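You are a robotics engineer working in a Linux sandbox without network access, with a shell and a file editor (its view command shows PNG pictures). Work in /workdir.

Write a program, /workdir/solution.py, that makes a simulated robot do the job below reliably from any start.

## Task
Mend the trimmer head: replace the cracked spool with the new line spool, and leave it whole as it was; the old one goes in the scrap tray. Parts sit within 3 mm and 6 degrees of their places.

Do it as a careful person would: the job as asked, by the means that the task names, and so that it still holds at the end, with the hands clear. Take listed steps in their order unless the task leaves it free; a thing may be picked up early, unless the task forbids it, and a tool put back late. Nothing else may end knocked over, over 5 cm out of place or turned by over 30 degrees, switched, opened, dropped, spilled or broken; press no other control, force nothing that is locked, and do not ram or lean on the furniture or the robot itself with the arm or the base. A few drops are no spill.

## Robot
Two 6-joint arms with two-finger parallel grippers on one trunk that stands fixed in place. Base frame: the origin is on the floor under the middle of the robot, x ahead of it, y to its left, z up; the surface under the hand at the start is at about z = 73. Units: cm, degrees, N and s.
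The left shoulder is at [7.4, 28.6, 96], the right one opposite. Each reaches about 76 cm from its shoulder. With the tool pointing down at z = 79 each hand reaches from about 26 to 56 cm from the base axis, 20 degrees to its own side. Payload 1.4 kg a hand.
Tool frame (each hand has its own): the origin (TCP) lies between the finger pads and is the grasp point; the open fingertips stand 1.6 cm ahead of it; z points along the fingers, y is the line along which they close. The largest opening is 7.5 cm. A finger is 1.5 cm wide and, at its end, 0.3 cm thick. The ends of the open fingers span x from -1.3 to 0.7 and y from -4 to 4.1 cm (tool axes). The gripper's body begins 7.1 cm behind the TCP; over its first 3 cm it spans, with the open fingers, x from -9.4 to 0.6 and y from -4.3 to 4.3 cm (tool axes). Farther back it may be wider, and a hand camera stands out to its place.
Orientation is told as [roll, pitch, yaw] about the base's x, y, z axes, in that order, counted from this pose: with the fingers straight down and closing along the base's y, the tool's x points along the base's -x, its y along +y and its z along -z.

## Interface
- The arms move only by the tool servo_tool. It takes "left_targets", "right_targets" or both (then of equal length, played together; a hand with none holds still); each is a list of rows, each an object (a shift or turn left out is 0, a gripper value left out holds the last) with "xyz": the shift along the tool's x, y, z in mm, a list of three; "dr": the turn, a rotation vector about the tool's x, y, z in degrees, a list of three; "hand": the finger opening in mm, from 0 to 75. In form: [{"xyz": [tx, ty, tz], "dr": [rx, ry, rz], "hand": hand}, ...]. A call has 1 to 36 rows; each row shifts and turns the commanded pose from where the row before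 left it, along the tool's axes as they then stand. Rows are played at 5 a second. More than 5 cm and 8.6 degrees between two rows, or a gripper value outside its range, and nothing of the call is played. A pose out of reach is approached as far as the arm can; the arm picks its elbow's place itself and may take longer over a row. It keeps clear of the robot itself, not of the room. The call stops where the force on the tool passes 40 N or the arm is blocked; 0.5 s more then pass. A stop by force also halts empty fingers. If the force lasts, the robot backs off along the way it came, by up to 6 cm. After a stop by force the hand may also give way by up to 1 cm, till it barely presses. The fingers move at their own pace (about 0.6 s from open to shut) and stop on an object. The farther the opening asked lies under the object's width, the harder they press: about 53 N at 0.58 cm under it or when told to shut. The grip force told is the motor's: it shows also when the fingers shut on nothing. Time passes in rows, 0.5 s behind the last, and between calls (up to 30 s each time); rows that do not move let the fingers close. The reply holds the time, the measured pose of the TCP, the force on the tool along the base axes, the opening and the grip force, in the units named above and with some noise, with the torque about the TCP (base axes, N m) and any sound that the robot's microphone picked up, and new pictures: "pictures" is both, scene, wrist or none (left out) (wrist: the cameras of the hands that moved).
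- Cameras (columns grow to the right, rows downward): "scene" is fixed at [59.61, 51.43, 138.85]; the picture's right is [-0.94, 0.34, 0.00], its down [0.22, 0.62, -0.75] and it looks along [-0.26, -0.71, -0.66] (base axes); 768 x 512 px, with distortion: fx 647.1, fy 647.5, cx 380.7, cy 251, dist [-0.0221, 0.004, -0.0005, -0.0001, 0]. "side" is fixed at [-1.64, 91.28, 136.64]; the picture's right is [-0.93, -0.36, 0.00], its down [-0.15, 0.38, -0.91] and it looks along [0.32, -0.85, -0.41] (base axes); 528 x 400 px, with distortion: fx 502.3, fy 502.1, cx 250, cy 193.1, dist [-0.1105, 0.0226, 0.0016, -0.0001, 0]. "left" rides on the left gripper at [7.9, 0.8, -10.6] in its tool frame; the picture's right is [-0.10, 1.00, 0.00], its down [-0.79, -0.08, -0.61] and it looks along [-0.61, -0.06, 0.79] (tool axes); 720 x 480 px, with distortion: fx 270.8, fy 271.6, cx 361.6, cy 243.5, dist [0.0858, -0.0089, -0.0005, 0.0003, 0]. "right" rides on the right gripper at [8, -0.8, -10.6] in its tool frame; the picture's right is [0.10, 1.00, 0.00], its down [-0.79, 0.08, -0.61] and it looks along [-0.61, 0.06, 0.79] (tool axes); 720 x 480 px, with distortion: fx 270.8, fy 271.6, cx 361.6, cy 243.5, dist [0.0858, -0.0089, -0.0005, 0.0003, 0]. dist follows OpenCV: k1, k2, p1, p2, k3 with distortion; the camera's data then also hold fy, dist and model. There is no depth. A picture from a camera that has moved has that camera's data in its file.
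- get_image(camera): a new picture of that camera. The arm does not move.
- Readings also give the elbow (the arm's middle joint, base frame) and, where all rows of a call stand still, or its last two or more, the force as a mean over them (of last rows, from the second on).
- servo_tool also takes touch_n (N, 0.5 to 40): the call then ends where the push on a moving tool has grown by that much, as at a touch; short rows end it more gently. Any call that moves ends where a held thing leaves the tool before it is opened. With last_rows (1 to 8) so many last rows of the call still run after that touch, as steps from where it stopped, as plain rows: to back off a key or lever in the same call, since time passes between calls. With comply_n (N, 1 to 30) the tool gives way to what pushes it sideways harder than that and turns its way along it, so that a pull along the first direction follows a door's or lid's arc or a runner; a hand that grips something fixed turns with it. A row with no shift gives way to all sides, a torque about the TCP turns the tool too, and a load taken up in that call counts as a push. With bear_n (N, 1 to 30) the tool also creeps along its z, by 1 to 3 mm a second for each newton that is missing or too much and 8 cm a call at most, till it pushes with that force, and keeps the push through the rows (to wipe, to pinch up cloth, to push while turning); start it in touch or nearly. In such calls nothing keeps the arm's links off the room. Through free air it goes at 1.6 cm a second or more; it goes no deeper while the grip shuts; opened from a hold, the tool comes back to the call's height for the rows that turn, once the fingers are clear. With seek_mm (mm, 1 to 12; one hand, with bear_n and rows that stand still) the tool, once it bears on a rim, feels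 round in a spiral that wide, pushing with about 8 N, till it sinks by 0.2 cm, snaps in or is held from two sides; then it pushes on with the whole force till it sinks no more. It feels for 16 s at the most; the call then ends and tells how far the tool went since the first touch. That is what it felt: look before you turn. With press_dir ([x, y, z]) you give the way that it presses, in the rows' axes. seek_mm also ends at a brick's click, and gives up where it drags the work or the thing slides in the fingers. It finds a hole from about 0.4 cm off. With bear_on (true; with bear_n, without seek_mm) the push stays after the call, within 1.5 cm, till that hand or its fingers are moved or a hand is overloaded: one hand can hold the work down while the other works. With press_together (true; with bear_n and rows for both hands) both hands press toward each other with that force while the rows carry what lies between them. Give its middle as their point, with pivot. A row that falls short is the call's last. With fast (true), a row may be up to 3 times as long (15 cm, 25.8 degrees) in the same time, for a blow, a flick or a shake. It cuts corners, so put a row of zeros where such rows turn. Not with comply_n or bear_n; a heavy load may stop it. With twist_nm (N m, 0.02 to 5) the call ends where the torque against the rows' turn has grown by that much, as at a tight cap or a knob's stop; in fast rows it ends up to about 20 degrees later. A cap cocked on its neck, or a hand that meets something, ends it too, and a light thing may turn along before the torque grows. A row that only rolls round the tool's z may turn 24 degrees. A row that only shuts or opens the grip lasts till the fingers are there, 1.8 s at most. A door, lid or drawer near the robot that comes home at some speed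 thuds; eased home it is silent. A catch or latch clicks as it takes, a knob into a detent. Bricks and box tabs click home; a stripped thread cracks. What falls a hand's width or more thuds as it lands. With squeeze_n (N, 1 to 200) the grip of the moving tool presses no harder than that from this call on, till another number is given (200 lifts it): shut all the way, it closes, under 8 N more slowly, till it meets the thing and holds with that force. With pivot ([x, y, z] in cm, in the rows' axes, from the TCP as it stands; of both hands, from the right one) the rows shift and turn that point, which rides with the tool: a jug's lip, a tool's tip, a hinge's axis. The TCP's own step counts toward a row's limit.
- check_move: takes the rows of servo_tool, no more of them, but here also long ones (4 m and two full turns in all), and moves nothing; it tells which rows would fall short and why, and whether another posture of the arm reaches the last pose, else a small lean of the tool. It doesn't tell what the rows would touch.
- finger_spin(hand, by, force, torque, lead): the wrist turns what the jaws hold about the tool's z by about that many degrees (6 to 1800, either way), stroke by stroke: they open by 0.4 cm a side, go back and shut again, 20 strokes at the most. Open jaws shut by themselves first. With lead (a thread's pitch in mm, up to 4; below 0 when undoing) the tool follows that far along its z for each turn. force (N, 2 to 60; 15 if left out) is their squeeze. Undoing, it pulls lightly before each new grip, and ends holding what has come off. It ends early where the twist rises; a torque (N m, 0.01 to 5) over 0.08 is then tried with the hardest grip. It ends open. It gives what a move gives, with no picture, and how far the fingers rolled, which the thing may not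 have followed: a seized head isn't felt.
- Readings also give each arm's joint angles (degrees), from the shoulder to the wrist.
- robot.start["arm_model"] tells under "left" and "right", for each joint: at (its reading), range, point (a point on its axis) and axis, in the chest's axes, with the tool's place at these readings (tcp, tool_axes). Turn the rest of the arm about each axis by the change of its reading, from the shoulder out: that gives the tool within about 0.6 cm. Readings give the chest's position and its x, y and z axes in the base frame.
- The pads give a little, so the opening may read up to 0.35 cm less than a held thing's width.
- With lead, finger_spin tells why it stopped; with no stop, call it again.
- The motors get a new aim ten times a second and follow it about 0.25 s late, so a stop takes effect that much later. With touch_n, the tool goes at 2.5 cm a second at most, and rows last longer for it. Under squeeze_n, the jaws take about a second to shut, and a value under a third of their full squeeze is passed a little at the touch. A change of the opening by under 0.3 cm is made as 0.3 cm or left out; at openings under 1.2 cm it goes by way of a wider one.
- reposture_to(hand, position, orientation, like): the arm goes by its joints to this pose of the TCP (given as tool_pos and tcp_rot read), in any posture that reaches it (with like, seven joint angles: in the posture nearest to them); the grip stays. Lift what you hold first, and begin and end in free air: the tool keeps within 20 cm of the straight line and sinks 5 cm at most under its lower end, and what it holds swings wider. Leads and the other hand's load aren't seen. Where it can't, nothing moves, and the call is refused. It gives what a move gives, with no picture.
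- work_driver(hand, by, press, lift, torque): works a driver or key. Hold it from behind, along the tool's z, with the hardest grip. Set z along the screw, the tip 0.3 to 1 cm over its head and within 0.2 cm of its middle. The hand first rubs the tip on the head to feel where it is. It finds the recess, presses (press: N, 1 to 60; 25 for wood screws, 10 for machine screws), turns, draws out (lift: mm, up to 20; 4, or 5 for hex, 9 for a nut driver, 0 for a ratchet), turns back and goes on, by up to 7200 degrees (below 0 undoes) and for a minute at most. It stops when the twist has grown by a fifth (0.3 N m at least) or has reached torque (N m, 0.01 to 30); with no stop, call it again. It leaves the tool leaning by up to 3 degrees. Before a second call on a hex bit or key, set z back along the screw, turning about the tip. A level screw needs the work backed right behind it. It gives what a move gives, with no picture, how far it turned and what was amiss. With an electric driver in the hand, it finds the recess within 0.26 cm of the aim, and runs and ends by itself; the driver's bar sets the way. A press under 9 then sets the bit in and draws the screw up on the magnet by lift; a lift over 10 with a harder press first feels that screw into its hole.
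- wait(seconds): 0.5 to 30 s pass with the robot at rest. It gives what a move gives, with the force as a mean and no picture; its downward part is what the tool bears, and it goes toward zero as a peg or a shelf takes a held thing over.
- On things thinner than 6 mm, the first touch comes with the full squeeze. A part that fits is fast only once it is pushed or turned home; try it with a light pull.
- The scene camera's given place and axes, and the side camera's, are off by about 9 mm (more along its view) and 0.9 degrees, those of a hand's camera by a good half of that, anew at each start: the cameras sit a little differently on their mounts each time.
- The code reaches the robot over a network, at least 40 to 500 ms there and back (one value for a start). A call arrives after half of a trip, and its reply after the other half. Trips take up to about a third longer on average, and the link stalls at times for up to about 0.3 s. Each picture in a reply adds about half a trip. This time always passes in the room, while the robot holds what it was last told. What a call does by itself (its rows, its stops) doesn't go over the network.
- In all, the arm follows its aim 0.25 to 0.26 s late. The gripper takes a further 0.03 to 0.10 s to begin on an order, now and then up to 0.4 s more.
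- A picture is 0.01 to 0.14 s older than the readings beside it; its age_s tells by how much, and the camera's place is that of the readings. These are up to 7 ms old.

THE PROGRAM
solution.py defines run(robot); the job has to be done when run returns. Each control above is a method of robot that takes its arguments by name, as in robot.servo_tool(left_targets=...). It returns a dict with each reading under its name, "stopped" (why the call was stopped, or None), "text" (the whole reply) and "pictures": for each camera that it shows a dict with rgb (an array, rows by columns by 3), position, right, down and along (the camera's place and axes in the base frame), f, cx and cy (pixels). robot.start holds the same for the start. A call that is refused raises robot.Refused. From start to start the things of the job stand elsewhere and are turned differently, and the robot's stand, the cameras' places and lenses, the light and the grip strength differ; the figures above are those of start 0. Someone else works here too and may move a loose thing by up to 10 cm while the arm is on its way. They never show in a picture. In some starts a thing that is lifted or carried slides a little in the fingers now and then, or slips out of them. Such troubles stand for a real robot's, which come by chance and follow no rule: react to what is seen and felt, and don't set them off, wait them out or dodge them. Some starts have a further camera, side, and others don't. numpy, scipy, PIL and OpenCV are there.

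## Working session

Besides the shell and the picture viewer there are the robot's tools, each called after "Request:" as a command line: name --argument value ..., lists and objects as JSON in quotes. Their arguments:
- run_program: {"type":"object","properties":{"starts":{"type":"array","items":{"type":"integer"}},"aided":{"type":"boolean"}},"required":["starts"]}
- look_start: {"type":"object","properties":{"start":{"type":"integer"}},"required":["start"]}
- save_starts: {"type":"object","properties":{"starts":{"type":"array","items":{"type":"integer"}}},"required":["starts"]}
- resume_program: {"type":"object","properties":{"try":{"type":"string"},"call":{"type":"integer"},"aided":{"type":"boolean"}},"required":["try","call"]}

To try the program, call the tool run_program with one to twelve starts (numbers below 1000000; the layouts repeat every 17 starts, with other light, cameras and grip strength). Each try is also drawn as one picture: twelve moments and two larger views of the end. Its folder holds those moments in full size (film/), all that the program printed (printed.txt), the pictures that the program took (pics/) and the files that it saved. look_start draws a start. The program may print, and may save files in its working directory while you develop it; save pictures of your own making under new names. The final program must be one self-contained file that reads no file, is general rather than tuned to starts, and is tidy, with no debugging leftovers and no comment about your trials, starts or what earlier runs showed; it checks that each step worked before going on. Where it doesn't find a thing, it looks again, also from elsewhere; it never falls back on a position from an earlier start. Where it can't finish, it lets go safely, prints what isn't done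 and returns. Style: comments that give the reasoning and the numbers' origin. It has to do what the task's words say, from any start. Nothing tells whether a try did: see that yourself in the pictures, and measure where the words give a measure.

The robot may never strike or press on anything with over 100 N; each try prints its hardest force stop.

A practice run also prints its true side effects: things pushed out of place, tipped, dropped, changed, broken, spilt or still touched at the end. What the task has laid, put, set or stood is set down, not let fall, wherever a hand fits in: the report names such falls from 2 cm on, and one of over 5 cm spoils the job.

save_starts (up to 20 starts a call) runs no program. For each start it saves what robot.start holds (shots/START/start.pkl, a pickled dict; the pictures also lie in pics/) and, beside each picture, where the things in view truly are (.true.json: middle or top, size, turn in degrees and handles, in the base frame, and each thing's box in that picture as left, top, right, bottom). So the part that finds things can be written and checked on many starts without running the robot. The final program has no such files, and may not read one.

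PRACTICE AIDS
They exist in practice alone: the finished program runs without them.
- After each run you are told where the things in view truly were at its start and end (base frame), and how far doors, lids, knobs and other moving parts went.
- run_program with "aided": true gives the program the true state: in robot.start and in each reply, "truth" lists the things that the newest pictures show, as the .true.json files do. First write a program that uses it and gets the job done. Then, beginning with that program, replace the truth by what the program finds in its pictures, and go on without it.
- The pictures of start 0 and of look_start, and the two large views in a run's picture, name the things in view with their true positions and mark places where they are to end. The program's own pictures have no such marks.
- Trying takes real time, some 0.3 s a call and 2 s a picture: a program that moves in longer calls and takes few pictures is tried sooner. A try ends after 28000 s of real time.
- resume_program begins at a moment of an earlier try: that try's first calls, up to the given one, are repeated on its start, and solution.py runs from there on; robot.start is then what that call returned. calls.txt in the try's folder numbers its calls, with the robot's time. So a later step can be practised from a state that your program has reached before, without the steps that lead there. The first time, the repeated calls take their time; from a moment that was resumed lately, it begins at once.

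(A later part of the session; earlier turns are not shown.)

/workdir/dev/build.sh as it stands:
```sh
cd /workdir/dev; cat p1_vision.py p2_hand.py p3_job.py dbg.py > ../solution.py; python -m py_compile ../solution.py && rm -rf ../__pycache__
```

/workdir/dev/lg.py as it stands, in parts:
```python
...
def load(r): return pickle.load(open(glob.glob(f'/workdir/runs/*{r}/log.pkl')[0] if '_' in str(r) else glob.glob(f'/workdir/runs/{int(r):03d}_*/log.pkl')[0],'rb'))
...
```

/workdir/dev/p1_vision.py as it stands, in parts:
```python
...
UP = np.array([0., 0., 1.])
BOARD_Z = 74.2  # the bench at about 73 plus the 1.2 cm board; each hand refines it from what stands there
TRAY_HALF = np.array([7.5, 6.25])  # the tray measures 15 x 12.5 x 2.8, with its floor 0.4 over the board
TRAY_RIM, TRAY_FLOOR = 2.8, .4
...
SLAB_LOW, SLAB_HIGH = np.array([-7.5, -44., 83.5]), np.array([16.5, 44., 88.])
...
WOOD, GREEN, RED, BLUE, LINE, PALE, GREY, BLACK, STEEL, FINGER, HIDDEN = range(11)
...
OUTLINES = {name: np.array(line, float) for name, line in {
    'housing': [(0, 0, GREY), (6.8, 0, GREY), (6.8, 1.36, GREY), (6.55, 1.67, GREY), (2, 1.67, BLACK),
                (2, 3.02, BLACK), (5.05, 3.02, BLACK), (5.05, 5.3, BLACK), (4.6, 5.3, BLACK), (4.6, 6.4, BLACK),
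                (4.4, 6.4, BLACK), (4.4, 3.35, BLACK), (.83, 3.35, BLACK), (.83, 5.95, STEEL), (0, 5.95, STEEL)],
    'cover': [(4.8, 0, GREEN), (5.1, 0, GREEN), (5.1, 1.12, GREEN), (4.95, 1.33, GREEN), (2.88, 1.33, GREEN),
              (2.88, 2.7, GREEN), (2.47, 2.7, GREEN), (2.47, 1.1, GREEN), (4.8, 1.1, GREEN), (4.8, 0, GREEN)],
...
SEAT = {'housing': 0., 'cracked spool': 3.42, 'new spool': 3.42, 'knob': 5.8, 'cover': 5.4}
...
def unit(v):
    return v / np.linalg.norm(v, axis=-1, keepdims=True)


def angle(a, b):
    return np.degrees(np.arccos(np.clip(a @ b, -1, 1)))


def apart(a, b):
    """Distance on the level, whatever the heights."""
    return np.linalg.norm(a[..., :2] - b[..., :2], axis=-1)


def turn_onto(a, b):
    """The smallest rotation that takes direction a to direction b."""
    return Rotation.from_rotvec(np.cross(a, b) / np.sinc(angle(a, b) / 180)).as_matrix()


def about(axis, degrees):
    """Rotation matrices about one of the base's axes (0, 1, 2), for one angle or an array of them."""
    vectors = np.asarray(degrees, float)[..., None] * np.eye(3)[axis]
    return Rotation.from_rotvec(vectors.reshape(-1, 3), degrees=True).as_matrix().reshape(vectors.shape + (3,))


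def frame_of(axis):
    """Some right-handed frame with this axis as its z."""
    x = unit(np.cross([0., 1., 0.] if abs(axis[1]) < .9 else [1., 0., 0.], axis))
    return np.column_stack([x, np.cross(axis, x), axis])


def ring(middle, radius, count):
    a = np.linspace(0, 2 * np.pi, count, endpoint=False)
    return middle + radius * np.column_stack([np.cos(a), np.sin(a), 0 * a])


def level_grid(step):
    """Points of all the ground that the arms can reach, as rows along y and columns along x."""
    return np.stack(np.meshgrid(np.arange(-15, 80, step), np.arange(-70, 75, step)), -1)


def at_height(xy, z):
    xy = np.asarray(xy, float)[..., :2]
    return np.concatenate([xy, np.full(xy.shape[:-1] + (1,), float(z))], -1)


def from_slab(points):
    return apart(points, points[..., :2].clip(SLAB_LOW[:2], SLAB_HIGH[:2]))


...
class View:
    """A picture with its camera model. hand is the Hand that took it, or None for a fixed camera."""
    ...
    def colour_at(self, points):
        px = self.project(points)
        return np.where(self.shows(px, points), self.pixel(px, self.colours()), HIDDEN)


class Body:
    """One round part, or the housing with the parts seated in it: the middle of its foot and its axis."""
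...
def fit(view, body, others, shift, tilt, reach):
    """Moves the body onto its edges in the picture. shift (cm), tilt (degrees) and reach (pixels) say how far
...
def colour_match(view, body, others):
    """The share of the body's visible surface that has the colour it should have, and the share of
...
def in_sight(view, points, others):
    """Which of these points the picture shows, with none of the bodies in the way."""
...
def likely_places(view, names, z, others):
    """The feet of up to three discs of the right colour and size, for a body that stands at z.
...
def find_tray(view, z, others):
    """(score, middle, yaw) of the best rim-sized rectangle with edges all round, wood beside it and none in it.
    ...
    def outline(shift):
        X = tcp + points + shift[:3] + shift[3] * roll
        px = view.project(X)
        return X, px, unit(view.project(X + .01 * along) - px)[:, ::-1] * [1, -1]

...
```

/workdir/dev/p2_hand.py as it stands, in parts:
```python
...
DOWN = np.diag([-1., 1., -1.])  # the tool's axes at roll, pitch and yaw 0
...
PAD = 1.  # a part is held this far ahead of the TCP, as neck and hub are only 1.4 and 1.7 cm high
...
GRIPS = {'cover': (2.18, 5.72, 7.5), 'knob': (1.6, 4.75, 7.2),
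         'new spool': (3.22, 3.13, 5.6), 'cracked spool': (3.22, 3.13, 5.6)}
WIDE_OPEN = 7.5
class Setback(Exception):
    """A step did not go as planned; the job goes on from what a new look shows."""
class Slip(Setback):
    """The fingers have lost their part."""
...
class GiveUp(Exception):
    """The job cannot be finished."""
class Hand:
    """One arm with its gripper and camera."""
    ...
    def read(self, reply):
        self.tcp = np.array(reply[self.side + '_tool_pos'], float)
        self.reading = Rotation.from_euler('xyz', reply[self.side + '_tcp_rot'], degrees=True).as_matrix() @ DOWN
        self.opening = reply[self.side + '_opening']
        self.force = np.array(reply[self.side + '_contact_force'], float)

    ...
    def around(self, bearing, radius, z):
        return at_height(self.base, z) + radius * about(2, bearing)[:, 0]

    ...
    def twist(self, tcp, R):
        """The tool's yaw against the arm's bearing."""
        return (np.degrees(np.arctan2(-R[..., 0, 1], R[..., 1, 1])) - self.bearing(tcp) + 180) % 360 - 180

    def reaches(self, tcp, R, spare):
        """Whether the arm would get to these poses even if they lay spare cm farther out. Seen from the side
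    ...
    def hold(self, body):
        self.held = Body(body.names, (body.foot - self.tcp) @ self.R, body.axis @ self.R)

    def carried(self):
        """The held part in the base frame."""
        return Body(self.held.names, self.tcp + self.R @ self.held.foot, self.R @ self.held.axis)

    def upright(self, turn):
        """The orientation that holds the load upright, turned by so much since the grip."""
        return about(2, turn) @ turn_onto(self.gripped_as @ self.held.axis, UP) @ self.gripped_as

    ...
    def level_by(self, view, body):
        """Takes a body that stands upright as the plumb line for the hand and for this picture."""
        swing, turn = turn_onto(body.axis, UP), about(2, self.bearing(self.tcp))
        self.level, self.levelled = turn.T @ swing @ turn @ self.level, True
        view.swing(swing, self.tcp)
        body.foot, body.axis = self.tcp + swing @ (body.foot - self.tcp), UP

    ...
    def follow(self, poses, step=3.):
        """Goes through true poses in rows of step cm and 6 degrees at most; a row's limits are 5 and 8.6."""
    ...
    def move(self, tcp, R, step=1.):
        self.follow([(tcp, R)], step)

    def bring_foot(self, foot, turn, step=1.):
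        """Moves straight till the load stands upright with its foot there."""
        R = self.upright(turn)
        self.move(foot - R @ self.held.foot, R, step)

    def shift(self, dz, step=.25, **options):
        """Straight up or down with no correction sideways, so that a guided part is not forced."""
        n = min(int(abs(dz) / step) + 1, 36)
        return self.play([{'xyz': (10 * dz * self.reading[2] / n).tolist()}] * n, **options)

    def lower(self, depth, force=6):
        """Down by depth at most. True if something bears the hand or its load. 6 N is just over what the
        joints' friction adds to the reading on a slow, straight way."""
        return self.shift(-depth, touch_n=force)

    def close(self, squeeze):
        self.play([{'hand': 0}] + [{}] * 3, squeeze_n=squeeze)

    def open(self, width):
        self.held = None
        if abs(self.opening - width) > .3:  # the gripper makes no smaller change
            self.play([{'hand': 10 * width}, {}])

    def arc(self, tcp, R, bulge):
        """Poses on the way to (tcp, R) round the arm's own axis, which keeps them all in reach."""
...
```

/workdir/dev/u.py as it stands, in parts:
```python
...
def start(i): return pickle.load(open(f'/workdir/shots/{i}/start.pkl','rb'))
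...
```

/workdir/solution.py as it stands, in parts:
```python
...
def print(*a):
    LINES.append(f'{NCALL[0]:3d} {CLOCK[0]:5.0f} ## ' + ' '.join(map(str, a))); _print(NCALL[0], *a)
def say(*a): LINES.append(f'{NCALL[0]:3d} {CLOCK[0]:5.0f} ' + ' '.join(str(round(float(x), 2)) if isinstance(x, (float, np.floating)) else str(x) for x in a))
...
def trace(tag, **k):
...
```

```bash
cd /workdir/dev; cat > p3_job.py <<'EOF'


# ---------------------------------------------------------------- the job

AS_FOUND = ['housing', 'cracked spool', 'knob', 'cover']
MENDED = ['housing', 'new spool', 'knob', 'cover']
# The height over its seat at which a part is 0.5 cm short of its first guide, and so has to be lined up: the
# housing's rim guides the spool, the spool's hub the knob, and the knob the cover (heights from OUTLINES).
ENTRY = {'new spool': 3.5, 'knob': 2.3, 'cover': 3.4}
# The grips to choose from. Leaning outward adds reach, and keeps the pads flat on an upright wall.
YAWS, LEANS = np.arange(-120, 121, 10), np.arange(-20, 31, 5)
POSES = (about(2, YAWS) @ about(1, -LEANS)[:, None] @ DOWN).reshape(-1, 3, 3)
OUT_OF_REACH = 1000.  # a cost that no sum of lesser drawbacks comes up to
MAP = level_grid(1.)


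class Tray:
    radius, height = 9.2, TRAY_RIM  # the circle round its rounded corners, for keeping clear of it

    def __init__(self, xy, yaw, z):
        self.foot, self.axes = at_height(xy, z), about(2, yaw)

    def holds(self, body):
        """Whether the body lies flat within the rim, give or take 1 cm for the tray's coarser fit."""
        inside = np.abs((body.foot - self.foot) @ self.axes)[:2] < TRAY_HALF - body.radius + 1
        return inside.all() and angle(body.axis, UP) < 10


class Job:
    def __init__(self, robot):
        self.robot = robot
        self.hands = [Hand(robot, 'left'), Hand(robot, 'right')]
        self.things = {}  # the loose parts by name, and under 'housing' the head with all that sits in it
        self.tray = None
        self.wood = np.zeros(MAP.shape[:2], bool)  # where the board was last seen bare
        self.turned = {'cover': 0., 'knob': 0.}  # these two are to end facing the way they did
        self.astray = None  # a part that has left the fingers and has not been seen at rest yet
        self.head_seen_by = None
        self.surveyed = self.scrapped = self.latched = False
        self.regrip = False  # the part in hand lies badly and has to go by way of the board
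        self.squeeze = 30  # enough to draw the cover off its catches, and well short of the full 53 N

    @property
    def head(self):
        return self.things['housing']

    def seat(self, name):
        return self.head.foot + SEAT[name] * UP

    def place_of(self, name):
        """The part as a body of its own, whether it lies loose or sits in the head."""
        return self.things.get(name) or Body([name], self.seat(name))

    def raised(self, name):
        """Whether the part is in or on the head. The lowest seat lies 3.4 cm over the board."""
        return self.place_of(name).foot[2] > self.head.foot[2] + 2

    # ------------------------------------------------------------ finding things

    def others(self, view, name=None):
        """All known bodies but the named one: they may hide it or show behind it."""
        bodies = [body for key, body in self.things.items() if key != name]
        return bodies + ([view.hand.carried()] if view.hand and view.hand.held else [])

    def guesses(self, view, name):
        """Poses to fit from: where the thing was, wherever its colour shows, and where it may have fallen."""
        known = self.things.get(name)
        names = known.names if known else AS_FOUND if name == 'housing' else [name]
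        z = view.hand.floor if view.hand else BOARD_Z
        if known:
            yield Body(names, known.foot, known.axis)
        if name == self.astray:
            yield Body(names, self.seat(name))
        yield from (Body(names, foot) for foot in likely_places(view, names, z, self.others(view, name)))
        if name == self.astray and view.hand:
            # Perched on the head: a spool lies flat on the rim, while knob and cover hang outward from what
            # they should have gone over. Either way the middle is about 8.5 cm up.
            for way in ring(0, 1, 8):
                axis = unit(UP + (0 if 'spool' in name else .5) * way)
                yield Body(names, self.head.foot + 8.5 * UP + 1.4 * way - axis * known.height / 2, axis)
        if name == self.astray == 'cracked spool':
            # Its colour does not stand out from the steel, so the tray's floor is tried all over.
            for x in (-2.2, 0, 2.2):
                for y in (-.9, .9):
                    yield Body(names, self.tray.foot + self.tray.axes @ [x, y, TRAY_FLOOR])
        if known:  # a fit draws in from about 1 cm, so this ring widens it to 2.5 cm
            yield from (Body(names, foot, known.axis) for foot in ring(known.foot, 1.6, 6))

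    def detect(self, view, name):
        """The thing as this picture shows it, or None."""
        known, others = self.things.get(name), self.others(view, name)
        best, best_edges = None, 0.
        for body in self.guesses(view, name):
            if view.hand:
                edges = fit(view, body, others, 2., 8. if name == self.astray else 3., 18)
            else:  # from afar a picture tells little about height and tilt
                edges = fit(view, body, others, (3, 3, .3), 1., 6)
            colours, in_view = colour_match(view, body, others)
            trace('detect', view=view, body=body, others=others, edges=edges, colours=colours, in_view=in_view)
            # The less likely the place, the better the fit has to be: the leaflet has drawings of the parts.
            # 15 cm is what someone may move a thing, plus the errors of two cameras.
            moved = np.linalg.norm(body.foot - known.foot) if known else np.inf
            least = .4 if moved < 1 else .5 if moved < 15 else .65
            if edges > max(best_edges, least) and colours > .5 and in_view > .15:
                best, best_edges = body, edges
            if best_edges > .75:
                break
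        return best

    def sight(self, view, name):
        """Notes where a picture shows the thing. False if it doesn't show it."""
        body, hand = self.detect(view, name), view.hand
        if body is None:
            return False
        self.things[name] = body
        if name == 'housing':
            self.head_seen_by = hand
        if not hand:
            body.axis = UP
            return True
        # What is low and tilts no more than the hand may be off (6 degrees at first) stands flat on the board.
        flat = body.foot[2] < hand.floor + 2.5 and angle(body.axis, UP) < (5 if hand.levelled else 9)
        if flat or name == 'housing':
            hand.level_by(view, body)
            if abs(body.foot[2] - hand.floor) < 1.5 or name == 'housing':
                hand.floor = body.foot[2]
        self.chart(view)
        return True

    def sight_tray(self, view):
        """Likewise for the tray. The fixed cameras have more in view that could pass for one."""
        z = view.hand.floor if view.hand else BOARD_Z
        score, xy, yaw = find_tray(view, z, self.others(view))
        trace('tray', view=view, score=score, xy=xy, yaw=yaw, others=self.others(view))
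        found = score > (.6 if view.hand else .72)
        if found:
            self.tray = Tray(xy, yaw, z)
        return found

    def chart(self, view):
        """Notes where the board is bare. Rays flatter than 30 degrees would put it too far off."""
        ground = at_height(MAP, view.hand.floor)
        shown = in_sight(view, ground, self.others(view))
        shown &= np.linalg.norm(ground - view.pos, axis=-1) < 2 * (view.pos[2] - view.hand.floor)
        self.wood[shown] = view.colour_at(ground[shown]) == WOOD

    def fixed_views(self):
        for camera in ('scene', 'side'):
            if camera in self.robot.start['pictures']:
                yield View(self.robot.get_image(camera=camera)['pictures'][camera])

    def look_at(self, hand, point, height=15, aside=12):
        """A picture from short of the point and beside it, so that neither fingers nor load hide it."""
        radius, bearing = apart(point, hand.base), hand.bearing(point)
        bearing += np.copysign(np.degrees(aside / radius), hand.bearing(hand.tcp) - bearing)
        # At this lean the arm reaches 49 cm out when 15 cm over the board, and 0.6 cm less for each cm higher.
        tcp = hand.around(bearing, np.clip(radius - 6, 20, 58 - .6 * height), hand.floor + height)
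        self.travel(hand, tcp, about(2, bearing) @ about(1, -15) @ DOWN)
        return self.check_load(hand)

    def outlooks(self, hand, thing):
        """Pictures from ever more places, for a thing that is not where it was thought to be."""
        if hand and thing:
            yield self.look_at(hand, thing.foot, 19)
        yield from self.fixed_views()
        for hand in [h for h in self.hands if h.held] or self.hands:
            for bearing in np.sign(hand.base[1]) * np.array([-50, -20, 10, 40]):
                yield self.look_at(hand, hand.around(bearing, 38, hand.floor), 23, aside=0)
        yield from self.fixed_views()  # the arms stand elsewhere by now

    def search(self, name, hand):
        print(f'Looking for the {name} from elsewhere.')
        for view in self.outlooks(hand, self.things.get(name)):
            if self.sight(view, name):
                return view
        raise GiveUp(f'the {name} was not found')

    def search_tray(self, hand):
        print('Looking for the tray from elsewhere.')
        if not any(self.sight_tray(view) for view in self.outlooks(hand, self.tray)):
            raise GiveUp('the scrap tray was not found')

    def refind(self, view, name, leeway):
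        """Sights a thing under the hand. If it is off by more than leeway, the way to it is planned anew."""
        was = self.things[name].foot
        if not self.sight(view, name):
            self.withdraw(view.hand)
            self.search(name, view.hand)
            raise Setback(f'the {name} was not under the hand')
        if apart(self.things[name].foot, was) > leeway:
            raise Setback(f'the {name} was not where it had been')

    def survey(self):
        """Finds head, new spool and tray before anything is taken apart."""
        views = [*(hand.view() for hand in self.hands), *self.fixed_views()]
        for name in ('housing', 'new spool'):
            if not any(self.sight(view, name) for view in views):
                self.search(name, None)
        # A look at the head from high up shows the bare board on both sides of it.
        hand = min(self.hands, key=lambda h: apart(self.head.foot, h.base))
        overview = self.look_at(hand, self.head.foot, 23, aside=0)
        if not self.sight(overview, 'housing'):
            self.search('housing', hand)
        if not any(self.sight_tray(view) for view in [overview] + views):
            self.search_tray(hand)
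        self.surveyed = True

    def check_load(self, hand):
        """A new picture, and from it how the part lies in the fingers now."""
        view = hand.view()
        if not hand.held:
            return view
        # First where it was, then wherever it can have slid between the pads, which are 1.5 cm wide.
        tries = [((0, 0, 0), .3, 3., 6)] + [((x, 0, z), 1., 10., 16) for z in (0, 1.2) for x in (0, -1.2, 1.2)]
        best, best_edges = hand.carried(), .35
        for offset, *leeway in tries:
            body = hand.carried()
            body.foot += hand.R @ offset
            edges = fit(view, body, list(self.things.values()), *leeway)
            trace('held', view=view, body=body, others=list(self.things.values()), edges=edges)
            if edges > best_edges:
                best, best_edges = body, edges
            if edges > .6:
                break
        hand.hold(best)
        return view

    def settle(self, hand):
        """Finds out how the part that was let go, or has slipped, has come to rest."""
        name, view = self.astray, hand.view()
        if not self.sight(view, name):
            view = self.search(name, hand)
        if view.hand and np.linalg.norm(self.things[name].foot - self.seat(name)) < 3:
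            # Both are fitted afresh, each allowing for the other. The fits are good to 0.15 cm and 1.5 degrees,
            # while a part that has caught on its guide stands 1 cm or more too high.
            if self.sight(view, 'housing') and self.sight(view, name):
                part, stack = self.things[name], self.head.names + [name]
                trace('settle', off=part.foot - self.seat(name), tilt=angle(part.axis, UP))
                seated = np.linalg.norm(part.foot - self.seat(name)) < .4 and angle(part.axis, UP) < 4
                if seated and stack in (MENDED[:len(stack)], AS_FOUND[:len(stack)]):
                    del self.things[name]
                    self.things['housing'] = Body(stack, self.head.foot)
        elif name == 'cracked spool':
            self.sight_tray(view)
            self.scrapped = self.tray.holds(self.things[name])
        self.astray = None

    # ------------------------------------------------------------ planning
    # Costs only rank the choices. One unit is a small drawback, such as a lean of 12 degrees.

    def headroom(self, points, skip=()):
        """How far each point would have to rise to pass 1.5 cm over all that lies within 2 cm of it."""
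        top = np.where(from_slab(points) < 2, SLAB_HIGH[2], 0.)
        for name, body in {**self.things, 'tray': self.tray}.items():
            if body and name not in skip:
                top = np.maximum(top, (apart(points, body.foot) < body.radius + 2) * (body.foot[2] + body.height))
        return top + 1.5 - points[..., 2]

    def effort(self, hand, name, feet, poses, skip=()):
        """The cost of holding the part at each of these feet (rows) in each of these poses (columns)."""
        height, _, opening = GRIPS[name]
        tcp = feet[:, None] + height * UP - PAD * poses[:, :, 2]
        cost = (np.degrees(np.arccos(-poses[:, 2, 2].clip(-1, 1))) / 12) ** 2 + (hand.twist(tcp, poses) / 45) ** 2
        # The hand also has to come in from behind, and to rise till its load would clear the head. The two arms
        # disagree about a place by up to 4 cm, so that much reach to spare is worth something.
        stations = tcp, tcp - 6 * poses[:, :, 2], at_height(tcp, BOARD_Z + 15.5)
        for spare, penalty in ((.5, OUT_OF_REACH), (2., 4.), (4., 1.5)):
            cost += penalty * ~np.all([hand.reaches(at, poses, spare) for at in stations], 0)
        corners = tcp[:, :, None] + hand.outline(opening) @ poses.transpose(0, 2, 1)
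        return cost + 5 * self.headroom(corners, (name, *skip)).max(-1).clip(0)

    def spots(self, name):
        """Places on the board with 2 cm of bare wood all round the part, and a cost for cramped and far ones."""
        radius, from_head = Body([name], UP).radius, apart(MAP, self.head.foot)
        bare = cv2.morphologyEx(self.wood.astype(np.uint8), cv2.MORPH_CLOSE, np.ones((2, 2)))
        _, patches = cv2.connectedComponents(bare)
        bare &= np.isin(patches, patches[from_head < 12])  # wood that does not join up with the head's is no board
        gap = np.minimum(cv2.distanceTransform(bare, cv2.DIST_L2, 5), from_slab(MAP) - 2) - radius
        for body in (*self.things.values(), self.tray):
            gap = np.minimum(gap, apart(MAP, body.foot) - body.radius - radius)
        free = (gap > 2)[::2, ::2]
        cost = (5 - gap).clip(0) ** 2 / 2 + from_head / 15
        return at_height(MAP[::2, ::2][free], self.head.foot[2]), cost[::2, ::2][free]

    def places(self, name, goal):
        """Where the part may go next, as a list of (kind, feet, costs). On the way to head or tray the board
        is a halfway house, from which either hand can go on: one may not reach both ends."""
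        feet, cost = self.spots(name)
        if goal == 'board':
            return [('board', feet, cost)]
        if goal == 'housing':
            aims, aim_cost = self.seat(name)[None], np.zeros(1)
        else:  # all of these leave 1.7 cm between spool and rim; the slab may overhang one end of the tray
            offsets = np.array([(x, y, TRAY_FLOOR) for x in (-1.5, 0, 1.5) for y in (-.5, 0, .5)])
            aims = self.tray.foot + offsets @ self.tray.axes.T
            aim_cost = (offsets[:, :2] != 0).sum(1) + 3 * (8 - from_slab(aims)).clip(0)
        shape, onward = (-1, len(LEANS), len(YAWS)), []
        for hand in self.hands:
            up = self.effort(hand, name, feet, POSES).reshape(shape).min(2)
            down = (self.effort(hand, name, aims, POSES, [goal]) + aim_cost[:, None]).reshape(shape).min((0, 2))
            onward.append((up + down).min(1))
        return [(goal, aims, aim_cost), ('board', feet, cost + 6 + np.min(onward, 0))]

    def turn_cost(self, name, turn):
        return np.abs(self.turned[name] + turn) / 4 if name in self.turned else np.abs(turn) / 200

    def choose_grip(self, name, goal):
        """The hand and its orientation for taking the part up. The lean has to suit both ends of the way."""
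        part, places = self.place_of(name), self.places(name, goal) if goal else []
        poses, skip = turn_onto(UP, part.axis) @ POSES, ['housing'] * int(self.raised(name))
        options = []
        for hand in self.hands:
            cost = self.effort(hand, name, part.foot[None], poses, skip).reshape(len(LEANS), -1) + 2 * hand.resting
            if places:
                there = np.vstack([self.effort(hand, name, feet, POSES, [kind]) + extra[:, None]
                                   for kind, feet, extra in places]).min(0, initial=OUT_OF_REACH)
                cost += (there.reshape(len(LEANS), 1, -1) + self.turn_cost(name, YAWS - YAWS[:, None])).min(2)
            options.append((cost.min(), hand, POSES[cost.argmin()]))
        cost, hand, R = min(options, key=lambda option: option[0])
        trace('grip', name=name, hand=hand, R=R, cost=cost)
        if cost >= OUT_OF_REACH:
            raise GiveUp(f'no hand reaches the {name} and a place for it')
        return hand, R

    def choose_place(self, hand, goal):
        """Kind of place, foot and turn about the vertical for the part in this hand."""
        name, options = hand.held.name, []
        for kind, feet, extra in self.places(name, goal):
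            if len(feet):
                cost = self.effort(hand, name, feet, hand.upright(YAWS), [kind])
                cost += extra[:, None] + self.turn_cost(name, YAWS)
                i, k = np.unravel_index(cost.argmin(), cost.shape)
                options.append((cost[i, k], kind, feet[i], YAWS[k]))
        best = min(options, key=lambda option: option[0], default=[OUT_OF_REACH])
        trace('place', best=best, job=self)
        if best[0] >= OUT_OF_REACH:
            raise GiveUp(f'there is no place in reach for the {name}')
        return best[1:]

    # ------------------------------------------------------------ moving

    def fly(self, hand, tcp, R):
        """Up and over, no higher than the things under the way make necessary, as height costs reach."""
        corners = hand.outline(hand.opening)
        if hand.held:
            corners = np.vstack([corners, hand.held.foot + ring(0, hand.held.radius, 8) @ frame_of(hand.held.axis).T])
        ways = []
        for bulge in (0, 6):  # a way that bows outward may pass round the slab's corner instead of over it
            points, poses = hand.arc(tcp, R, bulge)
            swept = points[:, None] + corners @ poses.transpose(0, 2, 1)
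            # 5.6 cm clears the tallest loose part, wherever someone may have put it in the meantime.
            rise = np.maximum(self.headroom(swept), hand.floor + 5.6 - swept[..., 2]).max(1)
            points[:, 2] = np.maximum(points[:, 2], (points[:, 2] + rise).max())
            ways.append((points[:, 2].mean() + bulge / 5 + 5 * (~hand.reaches(points, poses, .5)).any(), points, poses))
        _, points, poses = min(ways, key=lambda way: way[0])
        if points[0, 2] > hand.tcp[2] + .3:
            hand.move(points[0], hand.R, step=2.)
        hand.follow(zip(points[1:], poses[1:]))

    def rest(self, hand):
        """Out to the hand's own side, high over the slab's end, where it hides nothing and is in no way."""
        if not hand.resting:
            bearing = 40 * np.sign(hand.base[1])
            self.fly(hand, hand.around(bearing, 25, 99), about(2, bearing) @ about(1, -5) @ DOWN)
            hand.resting = True

    def travel(self, hand, tcp, R):
        """One hand works at a time, so the other is sent to rest first."""
        self.rest(self.hands[hand is self.hands[0]])
        self.fly(hand, tcp, R)

    def withdraw(self, hand):
        """Straight up till the fingertips, or the load, are clear of everything near them.
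        The first 3 cm go slowly, as that is how far a part runs in its guide."""
        tip = hand.carried().foot if hand.held else hand.tcp + 1.6 * hand.R[:, 2]
        rise = max(self.headroom(ring(tip, 4, 8)).max(), hand.floor + 8 - tip[2])
        if rise > .5:
            hand.shift(min(rise, 3), step=.4)
        if rise > 3:
            hand.shift(rise - 3, step=1.5)

    def carry(self, hand, foot, turn):
        R = hand.upright(turn)
        self.travel(hand, foot - R @ hand.held.foot, R)
        return self.check_load(hand)

    # ------------------------------------------------------------ handling the parts

    def grip_pose(self, name, R):
        part = self.place_of(name)
        R = turn_onto(UP, part.axis) @ R
        return part.foot + GRIPS[name][0] * part.axis - PAD * R[:, 2], R

    def approach(self, name, goal):
        """Brings the open fingers of the better hand round the part, with two looks on the way in."""
        key = name if name in self.things else 'housing'
        hand, R = self.choose_grip(name, goal)
        tcp, axes = self.grip_pose(name, R)
        # Over the board the first look is from farther back, to take in a part that has been moved.
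        self.travel(hand, tcp - (6 if self.raised(name) else 10) * axes[:, 2], axes)
        hand.open(GRIPS[name][2])
        self.refind(hand.view(), key, 5)
        (tcp, axes), axis = self.grip_pose(name, R), self.place_of(name).axis
        hand.move(tcp + (hand.tcp[2] - 1 - tcp[2]) * axis, axes, step=2.)
        hand.move(tcp + 3 * axis, axes)
        self.refind(hand.view(), key, 1)
        # Each move starts from the measured pose, so the shorter they get, the less the soft joints leave over.
        (tcp, axes), axis = self.grip_pose(name, R), self.place_of(name).axis
        hand.move(tcp + 2 * axis, axes)
        hand.move(tcp + UP, axes, step=.5)
        trace('near', hand=hand, tcp=tcp)
        if hand.lower(hand.tcp[2] - tcp[2], force=8) and hand.tcp[2] > tcp[2] + .5:
            raise Setback(f'the fingers met something on the way down to the {name}')
        return hand

    def take_out(self, name):
        """Strikes the part from the loose things, or else from the top of the head."""
        if not self.things.pop(name, None):
            self.things['housing'] = Body(self.head.names[:-1], self.head.foot)

    def pick(self, name, goal):
        hand = self.approach(name, goal)
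        hand.close(self.squeeze)
        trace('closed', hand=hand, name=name)
        if abs(hand.opening - GRIPS[name][1]) > .4:
            raise Setback(f'the fingers shut to {hand.opening} cm, which is not the width of the {name}')
        hand.hold(self.place_of(name))
        # The pads have drawn the part to their middle and set its wall along them.
        hand.held.foot[1] = hand.held.axis[1] = 0
        hand.held.axis = unit(hand.held.axis)
        hand.gripped_as = hand.R
        self.take_out(name)
        self.scrapped &= name != 'cracked spool'
        self.astray = None
        self.withdraw(hand)
        self.chart(self.check_load(hand))
        return hand

    def let_go(self, hand, turn):
        """Opens on a part that is borne, rises and looks how it stands."""
        name = self.astray = hand.held.name
        self.things[name], self.regrip = hand.carried(), False
        if name in self.turned:
            self.turned[name] += turn
        hand.open(GRIPS[name][2])
        self.withdraw(hand)
        self.settle(hand)

    def set_down(self, hand, foot, turn):
        """Lowers the load till it is borne, which may be up to 2.5 cm under the height that was reckoned."""
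        def over():
            return hand.carried().foot[2] - foot[2]

        hand.bring_foot(foot + (over() - .5) * UP, turn)
        hand.bring_foot(foot + 4.5 * UP, turn)  # still over the tray's rim and any loose part
        borne = hand.lower(over() + 2.5)
        if borne and over() > 1:  # friction can pass for a touch, but not for one twice as hard
            borne = hand.lower(over() + 2.5, force=12)
        trace('down', hand=hand, foot=foot, borne=borne)
        if not borne or over() > 1.6:
            self.wood[apart(MAP, foot) < 3] = False
            raise Setback(f'the {hand.held.name} did not come to rest at the height of its place')
        self.let_go(hand, turn)

    def park(self, hand, foot, turn):
        foot = at_height(foot, hand.floor)
        self.carry(hand, foot + 6 * UP, turn)
        self.set_down(hand, foot, turn)

    def scrap(self, hand):
        """Looks at the tray from beside it, as the spool would hide it from above, and sets the spool in."""
        if not self.sight_tray(self.look_at(hand, self.tray.foot)):
            self.search_tray(hand)
            raise Setback('the tray was not beside the hand')
        kind, foot, turn = self.choose_place(hand, 'tray')
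        if kind == 'board':
            self.park(hand, foot, turn)
            return
        # If enough of the rim shows past the spool, the view from close over it is the better one.
        if self.sight_tray(self.carry(hand, foot - 8 * hand.upright(turn)[:, 2], turn)):
            kind, foot, turn = self.choose_place(hand, 'tray')
        if kind == 'tray':
            self.set_down(hand, foot, turn)

    def insert(self, hand, turn):
        """Lines the part up with the housing, both seen in the same pictures, and lowers it in."""
        name = hand.held.name
        if self.head_seen_by is not hand:  # the arms disagree about its place, and the load would hide half of it
            self.refind(self.look_at(hand, self.head.foot), 'housing', 6)
        view = self.carry(hand, self.head.foot + (self.head.height + 1.5) * UP, turn)
        for looks in range(6):
            self.refind(view, 'housing', 1 if looks else 5)
            part, seat = hand.carried(), self.seat(name)
            off = apart(part.foot, seat)
            trace('align', hand=hand, part=part, seat=seat)
            if looks and off < .3 and angle(part.axis, UP) < 1.5:  # so short a way is left to the joints' readings
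                break
            hand.bring_foot(at_height(seat, part.foot[2] if off > 1.5 else seat[2] + ENTRY[name] + .8), turn)
            view = self.check_load(hand)
        for height in (.4, 0.):  # two small steps downward take up the joints' backlash of about 0.3 cm
            hand.bring_foot(seat + (ENTRY[name] + height) * UP, turn, step=.2)
        trace('entry', hand=hand, seat=seat)
        hand.lower(ENTRY[name] + 1.2)
        if hand.carried().foot[2] > seat[2] + .4:  # it may only be rubbing in its guide
            hand.lower(hand.carried().foot[2] - seat[2] + 1.2, force=10)
        self.check_load(hand)
        trace('seat', hand=hand, seat=seat)
        if hand.carried().foot[2] > seat[2] + .5:
            self.regrip = True
            raise Setback(f'the {name} stopped short of its seat')
        self.let_go(hand, turn)

    def latch(self):
        """Presses the cover home with the open fingertips on its shoulder, and tries it with a light pull."""
        hand = self.approach('cover', None)
        z = hand.tcp[2]
        for force in (25, 32):  # push fits take 30 N at most, and the arm stops at 40
            hand.lower(4, force)
            trace('pressed', hand=hand)
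            hand.shift(z + .3 - hand.tcp[2])
            # The arm gives 1 cm for 14 N, so 0.8 cm pulls on a latched cover with about 10 N, and a weak grip
            # slides before the catches yield. A loose cover just comes along, for under 2 N.
            hand.close(10)
            before = hand.force[2]
            hand.shift(.8)
            fast = before - hand.force[2] > 5
            trace('pull', rise=0, pull=before - hand.force[2], opening=hand.opening)
            hand.shift(-.8)
            hand.open(WIDE_OPEN)
            if fast:
                break
        # The cover counts as loose until a picture shows that the pull has left it in its seat.
        cover = self.place_of('cover')
        self.take_out('cover')
        self.things['cover'], self.astray = cover, 'cover'
        self.withdraw(hand)
        self.settle(hand)
        self.latched = fast and self.head.names == MENDED
        if not self.latched:
            raise Setback('the cover does not hold yet')

    # ------------------------------------------------------------ the order of things

    def transfer(self, name, goal):
        """Takes the part to its goal, or to the board if that is the better way there."""
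        hand = next((h for h in self.hands if h.held), None) or self.pick(name, goal)
        kind, foot, turn = self.choose_place(hand, goal)
        if kind == 'housing':
            self.insert(hand, turn)
        elif kind == 'tray':
            self.scrap(hand)
        else:
            self.park(hand, foot, turn)

    def next_part(self):
        """The part that has to be moved next, or None if all are in their places."""
        stack = self.head.names
        for hand in self.hands:
            if hand.held:
                return hand.held.name
        for name, body in self.things.items():  # what lies crooked on the head is in the way of all else
            if name != 'housing' and apart(body.foot, self.head.foot) < self.head.radius + body.radius - 1.5:
                self.regrip = True
                return name
        if stack != MENDED[:len(stack)]:
            return stack[-1]
        if not self.scrapped:
            return 'cracked spool'
        return MENDED[len(stack)] if stack != MENDED else None

    def next_step(self):
        name, stack = self.next_part(), self.head.names
        if name is None:
            self.latch()
        elif name == 'cracked spool':
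            self.transfer(name, 'tray')
        else:
            due = self.scrapped and stack + [name] == MENDED[:len(stack) + 1]
            self.transfer(name, 'housing' if due and not self.regrip else 'board')

    def recover(self):
        """After a setback: clear of the work, with open fingers unless they hold a part."""
        for hand in self.hands:
            if not hand.resting:
                if not hand.held:
                    hand.open(WIDE_OPEN)
                self.withdraw(hand)
                if self.astray:
                    self.settle(hand)

    def mend(self):
        shaken = False
        for _ in range(30):  # the job takes 7 steps if nothing goes amiss and one hand reaches all
            try:
                if shaken:
                    self.recover()
                shaken = False
                if not self.surveyed:
                    self.survey()
                self.next_step()
            except Setback as setback:
                print(f'Setback: {setback}.')
                shaken = True
                if isinstance(setback, Slip):  # the search begins under the hand, and the next grip is firmer
                    name = self.astray = setback.part.name
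                    self.things[name] = Body([name], at_height(setback.part.foot, self.head.foot[2]))
                    self.squeeze, self.regrip = 45, False
            if self.latched:
                return
        raise GiveUp('the setbacks do not end')

    def stand_down(self):
        """Sets down whatever is still held, and takes both hands away from the work."""
        for hand in sorted(self.hands, key=lambda h: not h.held):
            with suppress(Setback, GiveUp):
                if hand.held:
                    self.transfer(hand.held.name, 'board')
            with suppress(Setback):
                if hand.held:  # no free place was reached, so it goes straight down till something bears it
                    hand.lower(hand.carried().foot[2] - hand.floor + 2.5)
            with suppress(Setback):
                if not hand.resting:
                    hand.open(WIDE_OPEN)
                    self.withdraw(hand)
                    self.rest(hand)

    def undone(self):
        stack = self.head.names if 'housing' in self.things else AS_FOUND
        tasks = {'the cracked spool is not in the scrap tray': self.scrapped}
        for count, name in enumerate(MENDED[1:], 2):
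            tasks[f'the {name} is not fitted'] = stack[:count] == MENDED[:count]
        tasks['the cover is not known to be fast'] = self.latched
        return [task for task, done in tasks.items() if not done]


def run(robot):
    job = Job(robot)
    try:
        job.mend()
    except GiveUp as reason:
        print(f'Giving up, as {reason}.')
    finally:
        job.stand_down()
        undone = job.undone()
        print(f'Not done: {"; ".join(undone)}.' if undone else 'The head is mended and the old spool is in the tray.')
EOF
cat > stage.py <<'EOF'

# ======== practice only: sets each part down off-centre on the head once, to test the recovery
STAGED = set(); _insert = Job.insert
def staged_insert(self, hand, turn):
    name = hand.held.name
    if name in STAGED: return _insert(self, hand, turn)
    STAGED.add(name); rng = np.random.default_rng(int(abs(self.head.foot[0]) * 1000) + len(STAGED))
    self.refind(self.look_at(hand, self.head.foot), 'housing', 6)
    off = about(2, rng.uniform(0, 360))[:, 0] * rng.uniform(.6, 2.2)
    foot = self.head.foot + off + (self.head.height + 1.5) * UP
    self.carry(hand, foot, turn); hand.bring_foot(foot, turn)
    hand.lower(6, 4); say('STAGE', name, off, hand.carried().foot - self.head.foot)
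    slip = Slip(hand.carried()); hand.open(7.5); hand.shift(2); raise slip
Job.insert = staged_insert
EOF
cat > final.sh <<'EOF'
cd /workdir/dev; cat p1_vision.py p2_hand.py p3_job.py | grep -v "^ *trace(" > ../solution.py; python -m py_compile ../solution.py && rm -rf ../__pycache__; grep -n "trace" ../solution.py; awk 'length>120{print FILENAME": "FNR" "length}' ../solution.py; python -m pyflakes ../solution.py 2>/dev/null
EOF
sh final.sh; wc -l ../solution.py; sh build.sh; python - <<'EOF'
import pickle,glob,sys,numpy as np
sys.path.insert(0,'/workdir')
src=open('/workdir/solution.py').read(); G={}; exec(src,G)
print(len(glob.glob('/workdir/shots/*')))
EOF
```

```text
1330 ../solution.py
57
```

```bash
cd /workdir/dev; cat > t11.py <<'EOF'
import pickle,glob,sys,json,numpy as np
from multiprocessing import Pool
G={}; exec(''.join(open(f).read() for f in ('p1_vision.py','p2_hand.py','p3_job.py')),G)
G['trace']=lambda *a,**k: REC.append((a[0],k))
REC=[]
class R:
    def __init__(s,st): s.start=st
    def get_image(s,camera): return {'pictures':{camera:s.start['pictures'][camera]}}
def one(d):
    st=pickle.load(open(d+'/start.pkl','rb')); job=G['Job'](R(st)); T={}
    for f in glob.glob(d+'/pics/*.true.json'):
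        j=json.load(open(f))
        for t in (j if isinstance(j,list) else j.get('things',[])):
            if 'centre' in t: T[t['name']]=t
    views=[*(h.view() for h in job.hands),*job.fixed_views()]; out=[d.split('/')[-1]]
    for n,tn in (('housing','trimmer head'),('new spool','new line spool')):
        k=next((i for i,v in enumerate(views) if job.sight(v,n)),None)
        out+= [n,k, None if k is None else round(float(np.linalg.norm(job.things[n].foot[:2]-T[tn]['centre'][:2])),1)]
    k=next((i for i,v in enumerate(views) if job.sight_tray(v)),None)
    out+=['tray',k,None if k is None else (round(float(np.linalg.norm(job.tray.foot[:2]-T['scrap tray']['centre'][:2])),1),round(REC[-1][1]['score'],2))]
    return ' '.join(map(str,out))
if __name__=='__main__':
    with Pool(2) as p:
        for l in p.imap(one,sorted(glob.glob('/workdir/shots/*'),key=lambda d:int(d.split('/')[-1]))): print(l)
EOF
OMP_NUM_THREADS=1 timeout 560 python t11.py
```

```text
0 housing 1 2.0 new spool 0 0.8 tray 1 (3.6, np.float64(0.94))
1 housing 0 0.9 new spool 0 1.4 tray 0 (1.1, np.float64(0.76))
2 housing 0 1.1 new spool 0 0.8 tray 0 (1.0, np.float64(0.76))
3 housing 1 0.8 new spool 0 1.6 tray 1 (3.6, np.float64(0.81))
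4 housing 0 0.1 new spool 0 0.4 tray 0 (1.3, np.float64(0.78))
5 housing 0 1.5 new spool 0 2.6 tray 3 (0.8, np.float64(0.98))
6 housing 0 0.3 new spool 0 1.0 tray 0 (0.5, np.float64(0.96))
7 housing 0 0.7 new spool 0 3.2 tray 0 (1.4, np.float64(0.91))
8 housing 0 0.3 new spool 0 0.9 tray 0 (0.4, np.float64(0.97))
9 housing 0 0.4 new spool 0 0.9 tray 0 (1.1, np.float64(0.93))
10 housing 0 0.6 new spool 0 1.7 tray 0 (1.5, np.float64(0.85))
11 housing 0 0.8 new spool 0 1.1 tray 2 (1.2, np.float64(0.97))
12 housing 0 1.2 new spool 0 0.8 tray 0 (0.6, np.float64(0.91))
13 housing 0 0.4 new spool 0 1.2 tray 0 (2.0, np.float64(0.63))
14 housing 0 1.4 new spool 0 1.8 tray 0 (1.7, np.float64(0.97))
15 housing 0 0.7 new spool 2 4.3 tray 1 (3.3, np.float64(0.7))
16 housing 0 2.7 new spool 0 3.2 tray 0 (4.5, np.float64(0.69))
17 housing 1 2.1 new spool 0 0.8 tray 0 (0.8, np.float64(0.98))
18 housing 0 0.8 new spool 0 1.3 tray 0 (1.7, np.float64(0.71))
19 housing 0 0.8 new spool 0 0.6 tray 0 (0.7, np.float64(0.89))
20 housing 1 0.8 new spool 0 1.3 tray 1 (2.2, np.float64(0.78))
21 housing 0 0.1 new spool 0 0.4 tray 0 (0.4, np.float64(0.84))
22 housing 0 2.1 new spool 0 3.0 tray 2 (3.3, np.float64(0.8))
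23 housing 0 0.4 new spool 0 0.9 tray 0 (0.5, np.float64(0.97))
24 housing 0 1.4 new spool 0 4.0 tray 0 (1.4, np.float64(0.77))
25 housing 0 0.3 new spool 0 0.9 tray 0 (0.9, np.float64(0.93))
26 housing 0 0.4 new spool 0 1.1 tray 0 (1.1, np.float64(0.85))
27 housing 0 0.5 new spool 0 2.1 tray 0 (1.5, np.float64(0.84))
28 housing 0 0.7 new spool 1 0.7 tray 2 (1.3, np.float64(1.0))
29 housing 0 1.2 new spool 0 0.8 tray 0 (0.9, np.float64(0.93))
30 housing 0 0.6 new spool 0 1.3 tray 0 (0.7, np.float64(0.73))
31 housing 0 1.6 new spool 0 2.1 tray 0 (1.7, np.float64(0.98))
32 housing 0 0.5 new spool 2 4.7 tray 1 (3.1, np.float64(0.75))
33 housing 0 2.6 new spool 0 3.2 tray 0 (4.5, np.float64(0.61))
34 housing 0 0.6 new spool 0 0.9 tray 0 (2.0, np.float64(0.7))
35 housing 0 0.7 new spool 0 1.3 tray 0 (0.6, np.float64(0.89))
36 housing 0 1.2 new spool 0 1.2 tray 0 (1.2, np.float64(0.79))
37 housing 1 1.2 new spool 0 1.4 tray 1 (3.6, np.float64(0.7))
38 housing 0 0.1 new spool 0 0.4 tray 0 (0.5, np.float64(0.82))
39 housing 0 2.0 new spool 0 3.1 tray 3 (0.7, np.float64(1.0))
40 housing 0 0.4 new spool 0 1.1 tray 0 (0.9, np.float64(0.89))
41 housing 0 1.2 new spool 0 3.4 tray 0 (1.0, np.float64(0.93))
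42 housing 0 0.5 new spool 0 1.4 tray 0 (0.8, np.float64(0.94))
43 housing 0 0.2 new spool 0 0.8 tray 0 (0.7, np.float64(0.97))
44 housing 0 0.6 new spool 0 2.2 tray 0 (1.5, np.float64(0.91))
45 housing 0 0.9 new spool 0 1.4 tray 2 (2.3, np.float64(1.0))
46 housing 0 1.2 new spool 0 0.9 tray 0 (1.2, np.float64(0.94))
47 housing 0 0.4 new spool 0 1.3 tray 1 (6.2, np.float64(0.78))
48 housing 0 1.5 new spool 0 2.1 tray 0 (1.7, np.float64(0.98))
49 housing 0 0.8 new spool 0 1.7 tray 0 (2.7, np.float64(0.74))
50 housing 0 2.6 new spool 0 3.2 tray 0 (3.6, np.float64(0.9))
51 housing 1 2.3 new spool 0 0.8 tray 0 (1.5, np.float64(0.66))
52 housing 0 0.8 new spool 0 1.3 tray 0 (1.7, np.float64(0.67))
53 housing 0 1.1 new spool 0 0.7 tray 0 (0.7, np.float64(0.78))
54 housing 1 1.0 new spool 0 1.3 tray 1 (3.6, np.float64(0.8))
55 housing 0 0.2 new spool 0 0.5 tray 0 (0.9, np.float64(0.81))
56 housing 0 1.7 new spool 0 2.9 tray 2 (1.5, np.float64(0.84))
```

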